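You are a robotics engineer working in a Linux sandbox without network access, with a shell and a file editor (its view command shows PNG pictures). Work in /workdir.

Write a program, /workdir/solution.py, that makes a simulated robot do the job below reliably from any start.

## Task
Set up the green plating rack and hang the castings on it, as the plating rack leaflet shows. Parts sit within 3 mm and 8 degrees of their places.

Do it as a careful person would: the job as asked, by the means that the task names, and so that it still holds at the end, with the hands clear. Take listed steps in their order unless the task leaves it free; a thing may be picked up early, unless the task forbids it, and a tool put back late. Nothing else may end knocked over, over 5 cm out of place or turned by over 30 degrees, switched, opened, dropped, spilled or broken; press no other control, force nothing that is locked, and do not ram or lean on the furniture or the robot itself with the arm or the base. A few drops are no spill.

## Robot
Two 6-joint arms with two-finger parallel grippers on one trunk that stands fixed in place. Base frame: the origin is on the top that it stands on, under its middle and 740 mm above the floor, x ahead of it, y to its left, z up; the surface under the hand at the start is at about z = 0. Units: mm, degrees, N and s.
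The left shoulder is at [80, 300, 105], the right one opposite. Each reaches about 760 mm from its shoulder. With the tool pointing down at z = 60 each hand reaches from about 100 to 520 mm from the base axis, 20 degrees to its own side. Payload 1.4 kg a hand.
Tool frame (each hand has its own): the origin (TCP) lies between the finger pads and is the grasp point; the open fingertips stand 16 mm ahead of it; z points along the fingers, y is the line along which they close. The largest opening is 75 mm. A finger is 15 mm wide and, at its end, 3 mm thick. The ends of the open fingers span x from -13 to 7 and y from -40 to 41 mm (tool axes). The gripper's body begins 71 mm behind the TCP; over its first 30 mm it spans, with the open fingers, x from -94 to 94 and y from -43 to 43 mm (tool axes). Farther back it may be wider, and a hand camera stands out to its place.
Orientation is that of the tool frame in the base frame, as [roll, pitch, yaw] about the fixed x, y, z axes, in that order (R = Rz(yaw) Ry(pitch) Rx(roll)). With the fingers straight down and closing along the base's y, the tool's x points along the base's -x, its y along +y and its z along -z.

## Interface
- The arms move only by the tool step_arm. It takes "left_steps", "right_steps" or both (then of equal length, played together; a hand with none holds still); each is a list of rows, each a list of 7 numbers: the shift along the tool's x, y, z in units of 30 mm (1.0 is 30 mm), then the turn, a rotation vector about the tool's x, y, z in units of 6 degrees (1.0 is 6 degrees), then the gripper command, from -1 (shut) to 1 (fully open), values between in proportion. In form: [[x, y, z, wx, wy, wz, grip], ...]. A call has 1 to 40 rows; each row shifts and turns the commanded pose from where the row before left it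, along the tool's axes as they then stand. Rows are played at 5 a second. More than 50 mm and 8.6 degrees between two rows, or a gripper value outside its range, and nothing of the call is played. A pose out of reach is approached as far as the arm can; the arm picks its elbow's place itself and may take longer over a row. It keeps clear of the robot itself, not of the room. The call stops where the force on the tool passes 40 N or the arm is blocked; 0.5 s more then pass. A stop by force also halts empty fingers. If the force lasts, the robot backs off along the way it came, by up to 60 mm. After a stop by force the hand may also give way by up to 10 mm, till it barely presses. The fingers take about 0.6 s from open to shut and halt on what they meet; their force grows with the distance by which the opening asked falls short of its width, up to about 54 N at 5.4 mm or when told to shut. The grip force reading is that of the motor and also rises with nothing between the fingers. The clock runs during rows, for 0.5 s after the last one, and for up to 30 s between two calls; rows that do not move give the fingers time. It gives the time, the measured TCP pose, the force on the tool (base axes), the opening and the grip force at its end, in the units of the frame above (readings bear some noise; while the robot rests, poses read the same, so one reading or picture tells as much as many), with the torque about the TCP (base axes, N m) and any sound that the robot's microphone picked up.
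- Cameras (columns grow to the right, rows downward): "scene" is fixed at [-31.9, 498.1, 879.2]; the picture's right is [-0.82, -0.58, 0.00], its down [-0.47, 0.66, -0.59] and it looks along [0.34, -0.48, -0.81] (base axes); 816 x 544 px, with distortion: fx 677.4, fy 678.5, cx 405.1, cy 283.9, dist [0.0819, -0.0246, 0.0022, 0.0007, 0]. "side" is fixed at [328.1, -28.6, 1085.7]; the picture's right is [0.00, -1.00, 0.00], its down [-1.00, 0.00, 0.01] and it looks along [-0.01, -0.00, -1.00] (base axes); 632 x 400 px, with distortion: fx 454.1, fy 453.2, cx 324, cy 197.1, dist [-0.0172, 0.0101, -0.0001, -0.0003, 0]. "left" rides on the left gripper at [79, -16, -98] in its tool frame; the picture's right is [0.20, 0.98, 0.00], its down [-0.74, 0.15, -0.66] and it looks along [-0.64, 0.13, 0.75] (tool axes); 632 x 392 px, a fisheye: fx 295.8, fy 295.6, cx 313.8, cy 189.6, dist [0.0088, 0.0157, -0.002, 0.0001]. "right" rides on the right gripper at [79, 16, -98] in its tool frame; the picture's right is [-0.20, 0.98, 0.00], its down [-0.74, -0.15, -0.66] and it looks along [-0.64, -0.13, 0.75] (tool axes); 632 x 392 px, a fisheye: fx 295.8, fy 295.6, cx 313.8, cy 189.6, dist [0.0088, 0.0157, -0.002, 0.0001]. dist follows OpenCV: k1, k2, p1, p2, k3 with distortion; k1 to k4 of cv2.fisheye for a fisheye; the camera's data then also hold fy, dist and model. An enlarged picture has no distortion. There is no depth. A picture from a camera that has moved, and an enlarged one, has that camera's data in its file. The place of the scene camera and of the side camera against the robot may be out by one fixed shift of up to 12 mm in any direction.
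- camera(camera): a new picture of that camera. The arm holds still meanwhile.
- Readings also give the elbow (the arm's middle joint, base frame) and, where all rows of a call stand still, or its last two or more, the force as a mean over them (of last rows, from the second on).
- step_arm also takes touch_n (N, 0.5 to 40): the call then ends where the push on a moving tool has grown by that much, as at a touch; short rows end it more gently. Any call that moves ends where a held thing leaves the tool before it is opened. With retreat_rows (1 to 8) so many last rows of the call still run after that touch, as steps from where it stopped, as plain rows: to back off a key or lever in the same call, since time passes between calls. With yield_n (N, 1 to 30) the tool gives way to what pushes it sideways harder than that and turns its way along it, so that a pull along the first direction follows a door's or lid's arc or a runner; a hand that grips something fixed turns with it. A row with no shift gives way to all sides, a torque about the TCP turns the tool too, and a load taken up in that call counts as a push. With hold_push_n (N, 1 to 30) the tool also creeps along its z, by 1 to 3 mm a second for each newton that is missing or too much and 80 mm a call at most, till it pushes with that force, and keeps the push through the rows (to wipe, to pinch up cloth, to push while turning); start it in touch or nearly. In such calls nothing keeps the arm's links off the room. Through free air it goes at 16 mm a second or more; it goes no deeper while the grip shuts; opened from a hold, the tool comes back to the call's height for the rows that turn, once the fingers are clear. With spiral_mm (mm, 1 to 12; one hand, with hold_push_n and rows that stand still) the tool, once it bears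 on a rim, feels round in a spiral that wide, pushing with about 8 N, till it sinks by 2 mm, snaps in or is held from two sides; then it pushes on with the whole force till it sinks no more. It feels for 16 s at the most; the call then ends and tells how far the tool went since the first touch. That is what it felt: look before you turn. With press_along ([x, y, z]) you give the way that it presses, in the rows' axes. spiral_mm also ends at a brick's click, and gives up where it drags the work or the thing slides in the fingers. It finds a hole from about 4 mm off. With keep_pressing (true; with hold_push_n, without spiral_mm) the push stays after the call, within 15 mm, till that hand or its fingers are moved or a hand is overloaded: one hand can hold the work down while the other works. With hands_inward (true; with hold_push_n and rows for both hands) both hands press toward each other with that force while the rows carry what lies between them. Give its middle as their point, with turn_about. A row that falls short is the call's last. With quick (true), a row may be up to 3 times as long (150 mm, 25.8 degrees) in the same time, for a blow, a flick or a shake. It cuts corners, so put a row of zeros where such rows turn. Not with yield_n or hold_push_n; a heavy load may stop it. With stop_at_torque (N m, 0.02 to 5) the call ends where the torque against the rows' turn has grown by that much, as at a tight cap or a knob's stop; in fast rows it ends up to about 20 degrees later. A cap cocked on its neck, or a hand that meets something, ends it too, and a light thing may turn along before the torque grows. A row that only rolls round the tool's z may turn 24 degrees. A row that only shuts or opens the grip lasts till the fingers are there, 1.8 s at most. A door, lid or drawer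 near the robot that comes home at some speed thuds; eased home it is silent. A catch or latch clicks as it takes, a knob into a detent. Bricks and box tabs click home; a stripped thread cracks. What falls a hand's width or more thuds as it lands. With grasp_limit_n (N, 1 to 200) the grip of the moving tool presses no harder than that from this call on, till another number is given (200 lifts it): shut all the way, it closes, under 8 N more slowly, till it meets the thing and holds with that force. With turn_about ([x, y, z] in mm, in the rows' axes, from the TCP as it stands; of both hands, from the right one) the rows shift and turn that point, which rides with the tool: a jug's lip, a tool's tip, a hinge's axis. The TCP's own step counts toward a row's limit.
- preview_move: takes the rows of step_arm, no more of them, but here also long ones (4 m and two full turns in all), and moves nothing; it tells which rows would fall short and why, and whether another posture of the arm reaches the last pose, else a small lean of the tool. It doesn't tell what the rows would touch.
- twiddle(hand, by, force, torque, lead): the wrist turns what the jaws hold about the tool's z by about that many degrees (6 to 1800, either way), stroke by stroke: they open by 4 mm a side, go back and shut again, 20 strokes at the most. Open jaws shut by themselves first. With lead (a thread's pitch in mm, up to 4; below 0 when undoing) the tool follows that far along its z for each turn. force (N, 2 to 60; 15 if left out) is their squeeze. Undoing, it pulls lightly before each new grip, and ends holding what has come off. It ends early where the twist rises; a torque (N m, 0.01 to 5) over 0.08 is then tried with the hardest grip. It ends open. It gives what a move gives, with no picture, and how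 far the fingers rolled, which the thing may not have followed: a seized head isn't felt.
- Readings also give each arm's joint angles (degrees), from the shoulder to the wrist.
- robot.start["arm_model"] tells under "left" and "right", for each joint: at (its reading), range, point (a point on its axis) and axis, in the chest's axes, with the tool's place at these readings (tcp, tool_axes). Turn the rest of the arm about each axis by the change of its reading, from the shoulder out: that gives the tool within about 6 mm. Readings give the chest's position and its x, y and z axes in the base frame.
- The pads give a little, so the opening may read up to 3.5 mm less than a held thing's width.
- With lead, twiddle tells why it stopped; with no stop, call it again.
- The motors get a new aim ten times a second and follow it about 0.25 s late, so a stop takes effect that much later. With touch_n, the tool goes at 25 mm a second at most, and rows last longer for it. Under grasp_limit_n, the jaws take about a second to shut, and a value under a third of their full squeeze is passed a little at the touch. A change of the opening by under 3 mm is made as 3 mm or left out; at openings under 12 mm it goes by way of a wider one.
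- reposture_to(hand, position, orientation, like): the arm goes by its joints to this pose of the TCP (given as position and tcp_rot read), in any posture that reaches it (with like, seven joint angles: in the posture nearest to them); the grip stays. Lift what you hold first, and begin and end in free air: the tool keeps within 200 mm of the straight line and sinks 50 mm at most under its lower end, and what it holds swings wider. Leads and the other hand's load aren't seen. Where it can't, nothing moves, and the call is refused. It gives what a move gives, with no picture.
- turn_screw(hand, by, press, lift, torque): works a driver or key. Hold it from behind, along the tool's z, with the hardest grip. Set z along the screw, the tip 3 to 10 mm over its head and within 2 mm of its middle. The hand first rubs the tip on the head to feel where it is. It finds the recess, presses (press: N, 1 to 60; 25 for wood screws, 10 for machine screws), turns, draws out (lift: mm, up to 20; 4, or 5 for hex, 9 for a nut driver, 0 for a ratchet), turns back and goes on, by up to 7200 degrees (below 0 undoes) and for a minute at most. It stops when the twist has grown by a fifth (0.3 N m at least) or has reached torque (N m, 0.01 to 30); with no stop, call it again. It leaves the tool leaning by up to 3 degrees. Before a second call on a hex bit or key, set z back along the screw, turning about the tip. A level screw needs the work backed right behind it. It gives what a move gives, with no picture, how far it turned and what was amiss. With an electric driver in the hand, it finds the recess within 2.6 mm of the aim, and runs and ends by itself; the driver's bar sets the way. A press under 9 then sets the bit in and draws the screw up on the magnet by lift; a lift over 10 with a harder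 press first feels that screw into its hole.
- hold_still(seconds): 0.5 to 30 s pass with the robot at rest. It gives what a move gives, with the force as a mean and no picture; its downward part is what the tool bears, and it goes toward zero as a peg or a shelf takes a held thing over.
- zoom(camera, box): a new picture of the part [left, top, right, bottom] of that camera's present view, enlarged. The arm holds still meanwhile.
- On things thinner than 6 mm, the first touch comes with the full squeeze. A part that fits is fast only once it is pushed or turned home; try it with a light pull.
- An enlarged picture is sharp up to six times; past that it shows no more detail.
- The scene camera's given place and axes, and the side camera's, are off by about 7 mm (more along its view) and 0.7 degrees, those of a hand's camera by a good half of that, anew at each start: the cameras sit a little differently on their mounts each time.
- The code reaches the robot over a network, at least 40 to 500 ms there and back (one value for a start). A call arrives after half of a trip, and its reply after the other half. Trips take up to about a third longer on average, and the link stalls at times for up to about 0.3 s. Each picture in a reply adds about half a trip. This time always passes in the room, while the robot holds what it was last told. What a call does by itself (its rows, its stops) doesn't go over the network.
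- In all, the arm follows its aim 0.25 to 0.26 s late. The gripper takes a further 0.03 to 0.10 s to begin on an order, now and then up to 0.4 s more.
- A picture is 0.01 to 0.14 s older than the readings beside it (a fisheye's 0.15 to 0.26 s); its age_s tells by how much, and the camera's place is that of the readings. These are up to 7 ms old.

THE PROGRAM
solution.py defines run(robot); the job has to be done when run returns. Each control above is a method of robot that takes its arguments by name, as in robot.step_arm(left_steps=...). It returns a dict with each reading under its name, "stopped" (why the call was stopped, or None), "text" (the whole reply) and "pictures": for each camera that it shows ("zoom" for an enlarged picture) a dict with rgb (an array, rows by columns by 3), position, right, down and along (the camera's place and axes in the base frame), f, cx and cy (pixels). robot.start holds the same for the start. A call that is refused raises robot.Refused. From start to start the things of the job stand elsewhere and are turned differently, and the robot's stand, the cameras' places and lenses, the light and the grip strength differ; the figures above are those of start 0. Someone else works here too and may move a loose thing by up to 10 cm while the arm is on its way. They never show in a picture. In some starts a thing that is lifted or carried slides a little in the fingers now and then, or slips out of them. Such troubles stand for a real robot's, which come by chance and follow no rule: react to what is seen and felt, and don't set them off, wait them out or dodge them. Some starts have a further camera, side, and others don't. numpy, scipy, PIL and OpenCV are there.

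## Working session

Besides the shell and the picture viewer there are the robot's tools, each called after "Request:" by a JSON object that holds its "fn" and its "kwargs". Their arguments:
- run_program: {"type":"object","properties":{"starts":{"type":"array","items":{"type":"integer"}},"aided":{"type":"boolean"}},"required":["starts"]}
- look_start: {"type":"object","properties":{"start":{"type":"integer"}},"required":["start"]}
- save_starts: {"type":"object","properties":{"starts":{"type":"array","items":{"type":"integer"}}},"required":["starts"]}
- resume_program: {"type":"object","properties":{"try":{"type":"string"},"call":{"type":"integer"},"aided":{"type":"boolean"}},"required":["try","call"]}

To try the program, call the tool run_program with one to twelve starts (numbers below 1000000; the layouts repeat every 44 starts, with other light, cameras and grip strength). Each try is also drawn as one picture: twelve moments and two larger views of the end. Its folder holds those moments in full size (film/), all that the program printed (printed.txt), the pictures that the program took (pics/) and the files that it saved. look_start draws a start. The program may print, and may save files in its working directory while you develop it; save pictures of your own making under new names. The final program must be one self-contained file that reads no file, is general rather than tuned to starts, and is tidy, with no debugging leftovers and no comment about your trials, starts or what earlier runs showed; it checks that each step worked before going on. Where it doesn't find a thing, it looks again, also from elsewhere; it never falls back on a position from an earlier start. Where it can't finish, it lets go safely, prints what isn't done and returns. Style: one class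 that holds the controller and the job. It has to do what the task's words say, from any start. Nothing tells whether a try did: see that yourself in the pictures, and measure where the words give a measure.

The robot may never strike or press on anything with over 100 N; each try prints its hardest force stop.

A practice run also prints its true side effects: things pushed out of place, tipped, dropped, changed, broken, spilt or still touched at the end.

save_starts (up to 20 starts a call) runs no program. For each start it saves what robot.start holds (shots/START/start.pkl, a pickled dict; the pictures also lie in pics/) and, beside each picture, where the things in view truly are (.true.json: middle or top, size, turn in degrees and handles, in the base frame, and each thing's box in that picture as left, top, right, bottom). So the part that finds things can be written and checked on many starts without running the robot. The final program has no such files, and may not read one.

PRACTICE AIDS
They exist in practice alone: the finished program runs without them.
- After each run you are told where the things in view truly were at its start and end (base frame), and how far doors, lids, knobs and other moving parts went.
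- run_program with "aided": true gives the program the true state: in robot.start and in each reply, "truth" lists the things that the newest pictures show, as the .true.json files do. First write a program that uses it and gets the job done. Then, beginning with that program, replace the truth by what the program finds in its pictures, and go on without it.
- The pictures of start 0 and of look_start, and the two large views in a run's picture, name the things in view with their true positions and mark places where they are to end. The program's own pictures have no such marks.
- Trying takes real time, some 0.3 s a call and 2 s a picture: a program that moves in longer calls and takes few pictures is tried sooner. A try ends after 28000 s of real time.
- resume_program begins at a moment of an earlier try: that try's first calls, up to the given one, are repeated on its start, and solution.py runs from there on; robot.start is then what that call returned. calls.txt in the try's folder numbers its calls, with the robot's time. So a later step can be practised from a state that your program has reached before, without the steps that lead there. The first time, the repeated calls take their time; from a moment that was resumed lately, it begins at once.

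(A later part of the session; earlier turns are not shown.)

View /workdir/m.png

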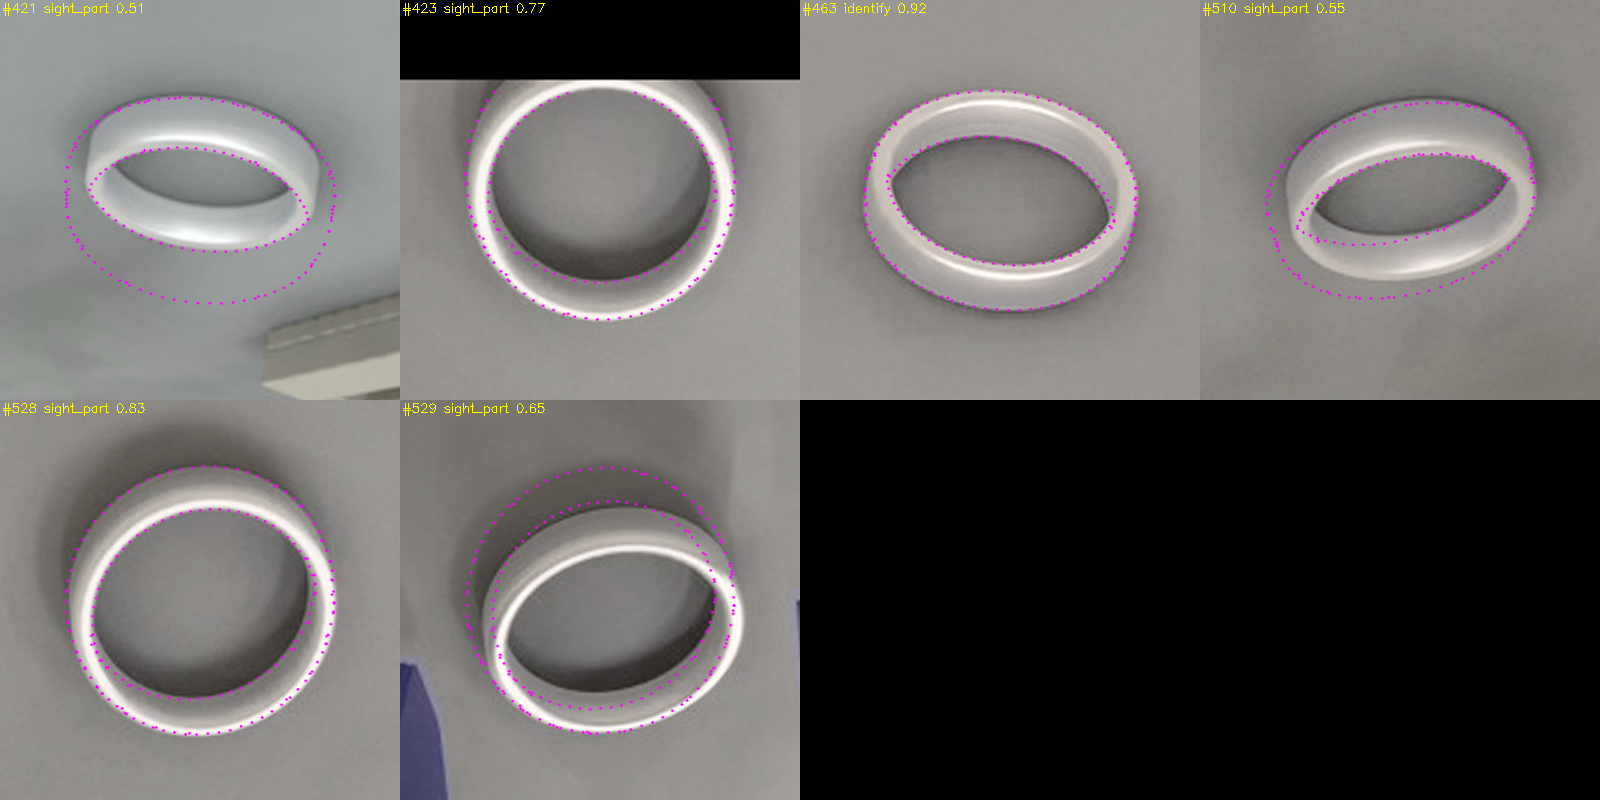

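```bash
cd /workdir && sed -n '/^def tumbled_bar/,/^$/p' src/p2.py; sed -n '/^def resting/,/^def [a-oq-z]/p' src/p1.py | head -50; grep -n "GOOD_SCORE =\|^RADIUS" src/*.py; sed -n '/^def propped/,/^$/p' src/p*.py; sed -n '/^def slide/,/^def best_fit/p' src/p2.py
```

```text
def tumbled_bar(view, pose, hidden):
    """The fit for a bar that lies about here, on whichever face or edge; None unless it is beyond doubt."""
    guesses = [frame(z=4) @ pose @ frame(rz=turn) @ frame(ry=roll) for turn in (0, 180) for roll in range(0, 360, 20)]
    fits = [best_fit(view, CLOSE_UPS['bar'], [guess], [6, 6, 4, 6, 6, 2], hidden) for guess in guesses]
    fits = [found for found in fits if found.score > .85 and found.count > 100]
    for found in fits:
        found.pose = by_prong_tips(view, found.pose, hidden)
        found.merit = found.score * found.count ** .3 * (2 + prong_tips_show(view, found.pose, hidden))
    return max(fits, key=lambda found: found.merit, default=None)

src/p1.py:72:RADIUS = {'ring': 11.7, 'medium hoop': 15., 'large hoop': 18.}
src/p2.py:8:GOOD_SCORE = {'green': .5, 'copper': .42, 'gold': .45, 'silver': .42}
def propped(pose):
    """The poses that a part may have instead of this one if it lies on the edge of something."""
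    return [frame(*pose[:3, 3] + 3 * UP, 28 * np.cos(way), 28 * np.sin(way)) @ frame(*-pose[:3, 3]) @ pose
            for way in np.arange(8) * np.pi / 4]

def slide(view, shape, pose, cov, hidden):
    """Moves a pose, within what its covariance allows, by the shift in the picture that suits its outline best."""
    points, at, normals = outline(view, shape, pose, hidden)
    if len(points) < 12:
        return 0., pose
    moves = sensitivity(view, pose, np.tile(points.mean(0), (2, 1)), np.eye(2))
    blur = moves @ cov @ moves.T + np.eye(2)
    reach = np.minimum(np.ceil(1.5 * np.sqrt(np.diag(blur))), 45)
    shifts = 2 * np.mgrid[-reach[0]:reach[0] + 1, -reach[1]:reach[1] + 1].transpose(1, 2, 0)
    some = slice(None, None, 1 + len(at) // 160)
    motions = cov @ moves.T @ inv(blur) @ shifts.reshape(-1, 2).T
    moved = np.dstack([sensitivity(view, pose, points[some], np.tile(axis, (len(at[some]), 1))).astype(np.float32)
                       @ motions.astype(np.float32) for axis in np.eye(2)])
    response = edge_response(view, shape, points[some], at[some, None].astype(np.float32) + moved, normals[some])
    score = cv2.GaussianBlur(np.clip(response, 0, 1.5).mean(0).reshape(shifts.shape[:2]), (0, 0), .8)
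    score = score * np.exp(-.03 * (shifts @ inv(blur) * shifts).sum(-1))
    return score.max(), pose @ frame(*motions[:, score.argmax()])


def nearest_edges(view, shape, points, at, normals, reach):
    """For each outline pixel, how far along its normal the likeliest edge lies, and whether there is one."""
    steps = np.arange(-reach - 1., reach + 2)
    response = edge_response(view, shape, points, at[:, None] + steps[:, None] * normals[:, None], normals)
    before, here, after = response[:, :-2], response[:, 1:-1], response[:, 2:]
    merit = ((here >= before) & (here > after) & (here > 1)) * np.sqrt(abs(here)) * np.exp(-(steps[1:-1] / reach) ** 2)
    best = np.arange(len(at)), merit.argmax(1)
    bend = np.minimum(before[best] - 2 * here[best] + after[best], -1e-6)
    return steps[1:-1][best[1]] + np.clip((before[best] - after[best]) / (2 * bend), -.5, .5), merit[best] > 0


def fit(view, shape, guess, cov, hidden, reaches=(12, 9, 7, 5, 4, 3), start=None):
    """Fits a shape's pose to a view.  The score is the share of its visible outline that lies on an edge."""
    pose = slide(view, shape, guess, cov, hidden)[1] if start is None else start
    prior = information = inv(cov)
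    for reach in reaches:
        points, at, normals = outline(view, shape, pose, hidden)
        count = len(points)
        if count < 12:
            return Bag(pose=guess, cov=cov, score=0., count=count)
        offsets, found = nearest_edges(view, shape, points, at, normals, reach)
        points, normals, targets = points[found], normals[found], (at + offsets[:, None] * normals)[found]
        for _ in range(3):
            misses = ((targets - project(view, apply(pose, points))) * normals).sum(1)
            weights = (3 / reach) ** 2 / (1 + (4 * misses / reach) ** 2) / 2
            rows = sensitivity(view, pose, points, normals)
            rows -= weights @ rows / (weights.sum() + BLEED[shape.colour] ** -2)
            information = rows.T @ (rows * weights[:, None]) + prior
            pull = rows.T @ (weights * misses) - prior @ twist(inv(guess) @ pose)
            pose = pose @ frame(*np.linalg.solve(information, pull))
    return Bag(pose=pose, cov=inv(information), score=(abs(misses) < 1.5).sum() / count, count=count)


def best_fit(view, shape, guesses, sigmas, hidden):
```

```bash
cd /workdir && grep -n -A16 "^def resting" src/p*.py; cat dv.py | head -60; cat ed.py; cat mk.sh; grep -n "sight_part" -A12 dev*.py src/dev*.py 2>/dev/null | head -50; ls
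```

```text
src/p3.py:21:def resting(kind):
src/p3.py-22-    """The ways in which a part lies on a level top, the usual one first."""
src/p3.py-23-    if kind in RADIUS:
src/p3.py-24-        return [frame(z=RADIUS[kind]), frame(z=3.5, ry=90)]
src/p3.py-25-    if kind == 'hook':
src/p3.py-26-        return [frame(z=6.5, rx=96), frame(z=6.5, rx=-96)]
src/p3.py-27-    return [frame(z=9), frame(z=3, ry=90), frame(z=9.3, ry=-150)]
src/p3.py-28-
src/p3.py-29-
src/p3.py-30-def propped(pose):
src/p3.py-31-    """The poses that a part may have instead of this one if it lies on the edge of something."""
src/p3.py-32-    return [frame(*pose[:3, 3] + 3 * UP, 28 * np.cos(way), 28 * np.sin(way)) @ frame(*-pose[:3, 3]) @ pose
src/p3.py-33-            for way in np.arange(8) * np.pi / 4]
src/p3.py-34-
src/p3.py-35-
src/p3.py-36-def grasp(at, tilt, pad_x, pad_z, width, cost, askew=np.eye(4)):
src/p3.py-37-    """A tool pose in a part's frame: down on to `at`, tilted toward its x, with that spot of the pads on it.
import pickle,json,glob,time,sys
_src=''.join(open(f).read() for f in sorted(glob.glob('/workdir/src/p*.py')));open('/tmp/all.py','w').write(_src);exec(compile(_src,'/tmp/all.py','exec'))
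np.set_printoptions(suppress=True,linewidth=200,precision=2)
def mkview(p,C=None,k=1):
    if C is None:
        R=np.array([p['right'],p['down'],p['along']]).T;u,_,v=np.linalg.svd(R);C=frame(*p['position']);C[:3,:3]=u@v
    rgb=p['rgb'] if k==1 else cv2.resize(p['rgb'],None,fx=k,fy=k,interpolation=cv2.INTER_AREA)
    return Bag(rgb=rgb,f=p['f']*k,centre=(np.array([p['cx'],p['cy']])+.5)*k-.5,pose=C,cache={},hidden=np.zeros(rgb.shape[:2],np.uint8))
def over(v,items,size=420,crop=True,hidden=None,txt=''):
    hd=v.hidden if hidden is None else hidden
    U=[outline(v,s,T,hd)[1] for s,T in items];h,w=v.rgb.shape[:2];lo=np.zeros(2);n=max(h,w)
    if crop and items:
        a=np.clip(project(v,apply(items[0][1],items[0][0].hulls.reshape(-1,3))),0,[w,h]);n=min(n,np.ptp(a,axis=0).max()*1.35+16);lo=(a.min(0)+a.max(0)-n)/2
    z=size/n;g=(255*(v.rgb[...,::-1]/255.)**.7).astype(np.uint8);g[...,0][hd>0]=g[...,0][hd>0]*.7+60
    im=cv2.warpAffine(g,np.array([[z,0,-z*lo[0]],[0,z,-z*lo[1]]]),(size,size if crop and items else int(h*z)),flags=cv2.INTER_CUBIC)
    for u in U:
        for x in u: cv2.circle(im,tuple(((x-lo)*z*8).round().astype(int)),6,(255,0,255),-1,16,3)
    cv2.putText(im,txt,(2,12),0,.42,(0,255,255));return im
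def tile(ims,n):
    h=max(i.shape[0] for i in ims);w=max(i.shape[1] for i in ims);M=np.zeros((h*((len(ims)+n-1)//n),w*n,3),np.uint8)
    for k,i in enumerate(ims): M[k//n*h:k//n*h+i.shape[0],k%n*w:k%n*w+i.shape[1]]=i
    return M
def show(ims,n=4): cv2.imwrite('/workdir/m.png',tile(ims,n))
def rpyT(p,r): T=frame(*p);T[:3,:3]=Rotation.from_euler('xyz',r,degrees=True).as_matrix();return T
def undist(p,f=None,size=None,c=None):
    K=np.array([[p['f'],0,p['cx']],[0,p['fy'],p['cy']],[0,0,1]]);f=f or p['f'];size=size or p['rgb'].shape[1::-1];c=c or (p['cx'],p['cy'])
    N=np.array([[f,0,c[0]],[0,f,c[1]],[0,0,1.]]);D=np.array(p['dist'],float)
    m=(cv2.fisheye if len(D)==4 else cv2).initUndistortRectifyMap(K,D,np.eye(3),N,size,cv2.CV_32FC1)
    return dict(p,rgb=cv2.remap(p['rgb'],*m,cv2.INTER_CUBIC),f=f,cx=c[0],cy=c[1])
def bundle(build,P,sig,obs,iters=4,reach=4):
    """obs: Bag(v,T,T0,cov); shape parameters refined by comparing outlines"""
    from scipy.spatial import cKDTree
    P=np.array(P,float);P0=P.copy()
    for it in range(iters):
        S=build(P);Ss=[build(P+.3*e) for e in np.eye(len(P))];H=np.diag(1/np.square(sig));g=H@(P0-P);sc=[]
        for o in obs:
            r=fit(o.v,S,o.T0,o.cov,o.v.hidden,start=o.T,reaches=(7,5,4,3));o.T=r.pose;sc.append(r.score)
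            X,u,m=outline(o.v,S,o.T,o.v.hidden);d,ok=nearest_edges(o.v,S.colour,u,m,reach);X,u,m,d=X[ok],u[ok],m[ok],d[ok]
            A=[]
            for s in Ss:
                _,u2,m2=outline(o.v,s,o.T,o.v.hidden);k=cKDTree(np.c_[u2,5*m2]).query(np.c_[u,5*m])[1];A.append(np.clip(((u2[k]-u)*m2[k]).sum(1),-3,3)/.3)
            A=np.array(A).T;B=sensitivity(o.v,o.T,X,m);w=1/(1+(d/1.5)**2)/2;Pi=inv(o.cov)
            Hb=inv(B.T@(B*w[:,None])+Pi);C=A.T@(B*w[:,None]);H+=A.T@(A*w[:,None])-C@Hb@C.T;g+=A.T@(w*d)-C@Hb@(B.T@(w*d)-Pi@twist(inv(o.T0)@o.T))
        P+=np.linalg.solve(H,g)*.8;print(it,round(np.mean(sc),3),P)
    return P
import glob
def rep(a,b,n=1):
    hit=[f for f in glob.glob('/workdir/src/*') if a in open(f).read()]
    assert len(hit)==1,(len(hit),a[:70]);s=open(hit[0]).read();assert n==0 or s.count(a)==n,(s.count(a),a[:70]);open(hit[0],'w').write(s.replace(a,b))
def span(a,z,b):
    hit=[f for f in glob.glob('/workdir/src/p*') if a in open(f).read()];assert len(hit)==1,(len(hit),a[:70])
    s=open(hit[0]).read();assert s.count(a)==1,a;i=s.index(a);j=s.index(z,i+1) if z else len(s);open(hit[0],'w').write(s[:i]+b+s[j:])
#!/bin/bash
# mk.sh [test file] : dev build;  mk.sh final : clean build
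cd /workdir
if [ "$1" = final ]; then cat src/p*.py > solution.py; else cat src/p*.py src/over.txt src/dbg.txt ${1:-t.py} > solution.py; fi
python3 -m py_compile solution.py && wc -l solution.py
__pycache__
a1.py
a10.py
a100.py
a101.py
a102.py
a11.py
a12.py
a13.py
a14.py
a15.py
a16.py
a17.py
a18.py
a19.py
a2.py
a20.py
a21.py
a22.py
a23.py
a24.py
a25.py
a26.py
a27.py
a28.py
a29.py
a3.py
a30.py
a31.py
a32.py
a33.py
a34.py
a35.py
a36.py
a37.py
a38.py
a39.py
a4.py
a40.py
a41.py
a42.py
a43.py
a44.py
a45.py
a46.py
a47.py
a48.py
a49.py
a5.py
a50.py
a51.py
a52.py
a53.py
a54.py
a6.py
a7.py
a8.py
a9.py
a99.py
a99b.py
a99c.py
ba3.py
ba_rack.py
base1.py
chk.py
dr.sh
dv.py
e1.py
e2.py
ed.py
fake.py
fing.pkl
fk.sh
hk.py
lg.sh
m.png
mk.sh
mont.py
old
pics
probe1.py
pz.py
rack_ba2.pkl
runs
rv.pkl
rv.py
shots
sm.sh
solution.py
src
start0
t.py
t2.py
t3.py
t4.py
t5.py
t6.py
t7.py
tg.py
tg2.py
tg3.py
tg4.py
tr.py
util.py
v.py
vis0.py
w.sh
wrap.py
x.py
x2.py
```

```bash
cd /workdir && cp -r src old/src_057 && cat > e1.py <<'EOF'
from ed import *
rep('''def grasp(at, tilt, pad_x''','''def toppled(kind, pose):
    """The poses that a casting may have if it lies where it seemed to stand, or stands where it seemed to lie."""
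    upright, flat = resting(kind)
    around = [frame(*pose[:2, 3], rz=yaw) @ frame(x=RADIUS[kind] - 2) for yaw in range(0, 360, 15)]
    return [spot @ upright for spot in around] if abs(pose[2, 0]) > .7 else [spot @ flat for spot in around[::3]]


def grasp(at, tilt, pad_x''')
EOF
python3 e1.py && cat > a103.py <<'EOF'
from v import *
import gc
for r in sys.argv[1:]:
  for d in sorted(glob.glob(f'runs/{int(r):03d}_*')):
    name=f"{r}.{d.split('start')[1]}"
    try: D=load(name)
    except Exception as e: continue
    byv={}
    for n,f in enumerate(D['fits']):
        if 'sight_part' in f['who'] and f['kind'] in RADIUS: byv.setdefault(f['v'],[]).append(n)
    out=[];last=-5
    for vi,ns in byv.items():
        first=vi!=last+1;last=vi if first else -5
        if not first: continue
        n=max(ns,key=lambda n:D['fits'][n]['score']);f,v,h,sh=fitview(D,n)
        alt=best_fit(v,sh,toppled(f['kind'],f['pose']),[6,6,2.5,1,1,8],h)
        if alt.score>.55 or f['score']<.6: out.append(f"#{n} {f['kind'][0]} {f['score']:.2f} z{f['pose'][2,3]:.0f} alt {alt.score:.2f} z{alt.pose[2,3]:.0f} n{alt.count}")
    print(name,len(byv),'; '.join(out),flush=True)
    del D;gc.collect()
EOF
time python3 a103.py 57 55
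```

```text
57.178 30 #196 m 0.91 z21 alt 0.77 z3 n30
57.180 26 #271 l 0.66 z26 alt 0.92 z1 n13; #319 l 0.57 z25 alt 0.46 z5 n70
57.183 36 #421 l 0.51 z20 alt 0.94 z8 n171; #425 l 0.52 z3 alt 0.93 z4 n168; #510 l 0.55 z11 alt 0.96 z5 n170; #528 l 0.83 z5 alt 0.91 z3 n179
57.185 36 #280 l 0.78 z25 alt 0.67 z3 n49
57.199 34 #473 l 0.59 z21 alt 0.32 z6 n168
57.206 26 #272 l 0.57 z25 alt 0.34 z5 n74
57.207 28 #270 l 0.61 z21 alt 0.56 z3 n27
57.208 26 #256 m 0.86 z24 alt 0.58 z2 n26; #353 l 0.63 z26 alt 0.59 z5 n39
57.211 28 
57.214 26 #319 l 0.67 z22 alt 0.58 z5 n59
57.218 28 #274 l 0.59 z29 alt 0.31 z5 n91
57.219 28 #369 l 0.54 z22 alt 0.66 z2 n41; #417 l 0.59 z22 alt 0.50 z6 n60
55.102 24 #264 m 0.85 z22 alt 0.81 z2 n37; #402 l 0.63 z22 alt 0.73 z4 n30
55.149 32 #347 l 0.52 z19 alt 0.41 z2 n157; #366 l 0.59 z18 alt 0.35 z0 n157
55.150 36 #301 l 0.83 z21 alt 0.58 z4 n45
55.151 32 
55.152 28 
55.153 28 
55.154 30 #223 m 0.95 z20 alt 0.74 z3 n27; #329 l 0.58 z23 alt 0.48 z4 n54
55.156 28 
55.157 28 #251 m 0.84 z25 alt 0.64 z5 n25; #309 l 0.59 z27 alt 0.41 z3 n34
55.158 28 #426 l 0.64 z23 alt 0.56 z5 n27; #442 l 0.59 z23 alt 0.47 z3 n55; #458 l 0.82 z23 alt 0.82 z4 n28
55.160 30 
55.161 24 #305 l 0.56 z23 alt 0.42 z5 n57; #330 l 0.83 z22 alt 0.68 z3 n31; #346 l 0.76 z22 alt 0.62 z3 n24
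real	0m34.319s
user	1m0.119s
sys	0m3.551s
```

```bash
cd /workdir && sed -i 's/if alt.score>.55 or f\[.score.\]<.6:/if alt.score>.68 and alt.count>.6*outline_length(v,sh,alt.pose):/' a103.py && ls runs | cut -d_ -f1 | uniq -c | tail -32 | tr '\n' ' '; time python3 a103.py 57 56 55 53 52 51 50 49 47 46 45 43 42 41 40 39 38 37 36 | awk 'NF>2'
```

```text
      2 023       4 024       4 025       6 026       1 027       6 028       8 029       9 030       4 031       4 033       1 034       1 035       1 036       1 037       2 038       2 039       4 040       4 041       2 042       2 043       6 044       1 045       2 046       2 047       6 048       1 049       4 051       2 052      12 053       8 054      12 055      12 057 57.183 36 #421 l 0.51 z20 alt 0.94 z8 n171; #425 l 0.52 z3 alt 0.93 z4 n168; #510 l 0.55 z11 alt 0.96 z5 n170; #528 l 0.83 z5 alt 0.91 z3 n179
47.80 51 #172 r 0.73 z7 alt 0.95 z7 n107
46.79 27 #597 l 0.59 z16 alt 0.99 z9 n171; #601 l 0.45 z-2 alt 0.96 z6 n166
real	1m16.358s
user	2m10.771s
sys	0m7.183s
```

```bash
cd /workdir && ./lg.sh 47.80 | grep -A4 -B3 "fit#172 "; ./lg.sh 46.79 | grep -A3 "fit#597 "; cat > e1.py <<'EOF'
from ed import *
rep('''def toppled(kind, pose):
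    """The poses that a casting may have if it lies where it seemed to stand, or stands where it seemed to lie."""
    upright, flat = resting(kind)
    around = [frame(*pose[:2, 3], rz=yaw) @ frame(x=RADIUS[kind] - 2) for yaw in range(0, 360, 15)]
    return [spot @ upright for spot in around] if abs(pose[2, 0]) > .7 else [spot @ flat for spot in around[::3]]
''','''def toppled_casting(view, kind, pose, hidden, rival):
    """The fit for a casting that lies where it seemed to stand, or the reverse; None unless it beats that score."""
    (upright, flat), shape = resting(kind), SHAPES[kind]
    around = [frame(*pose[:2, 3], rz=yaw) @ frame(x=RADIUS[kind] - 2) for yaw in range(0, 360, 15)]
    guesses = [spot @ upright for spot in around] if abs(pose[2, 0]) > .7 else [spot @ flat for spot in around[::3]]
    found = best_fit(view, shape, guesses, [6, 6, 2.5, 1, 1, 8], hidden)
    is_clear = found.score > max(.8, rival) and found.count > .6 * outline_length(view, shape, found.pose)
    return found if is_clear else None
''')
rep('''        tumbled = first and is_bar and not (found and found.score > .62) and tumbled_bar(view, thing.pose, hidden)
        found = tumbled or found
''','''        score, tumbled = found.score if found else 0., None
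        if first and is_bar and score <= .62:
            tumbled = tumbled_bar(view, thing.pose, hidden)
        elif first and thing.kind in RADIUS:
            tumbled = toppled_casting(view, thing.kind, thing.pose, hidden, score)
        found = tumbled or found
''')
EOF
python3 e1.py; grep -n "CLOSE_UPS =" -A2 src/*.py
```

```text
[215] fit#169 part ring .17 n139 [170 -2.9 11.2 120.]
[215] fit#170 part ring .16 n141 [172.2 -6 9.2 117.]
[215] fit#171 part ring .71 n104 [168.5 -.7 8 127.4]
[215] fit#172 part ring .73 n114 [170.6 -3.5 6.5 127.7]
[215] CORRECT left [167 7 20.] [3 -2.6 10.4] [.4 -.6 .6]
[215] is [166.0, 1.0, 4.0, 32.0, 90]
[216] plan ring
[216] -> right [169 -1 9.] grasp [-13 0 4 0 118 .] via False 11.8
[571] fit#597 part large hoop .59 n162 [194.8 -88.3 16 119.7]
[571] CORRECT left [192 -82 26.] [3.6 -2.9 5.9] [.2 -.2 .1]
[571] is [196.0, -97.0, 4.0, -111.0, 90]
[572] plan large hoop
src/p1.py:131:CLOSE_UPS = {**SHAPES, 'bar': bar_shape(True, True)}
src/p1.py-132-
src/p1.py-133-# A finger's cross-sections in the tool frame, less their rounding: z, from x, to x, inner and outer face.
```

```bash
cd /workdir && python3 wrap.py; ./mk.sh final; python3 chk.py; grep -c "truth\|pickle\|open(" solution.py; cp solution.py old/final_058.py; df -h /workdir | tail -1
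```

```text
2436 solution.py
undefined set() unused set()
{'setback'} unused {'_'}
0
/dev/vda        252G   30G   52G  37% /
```

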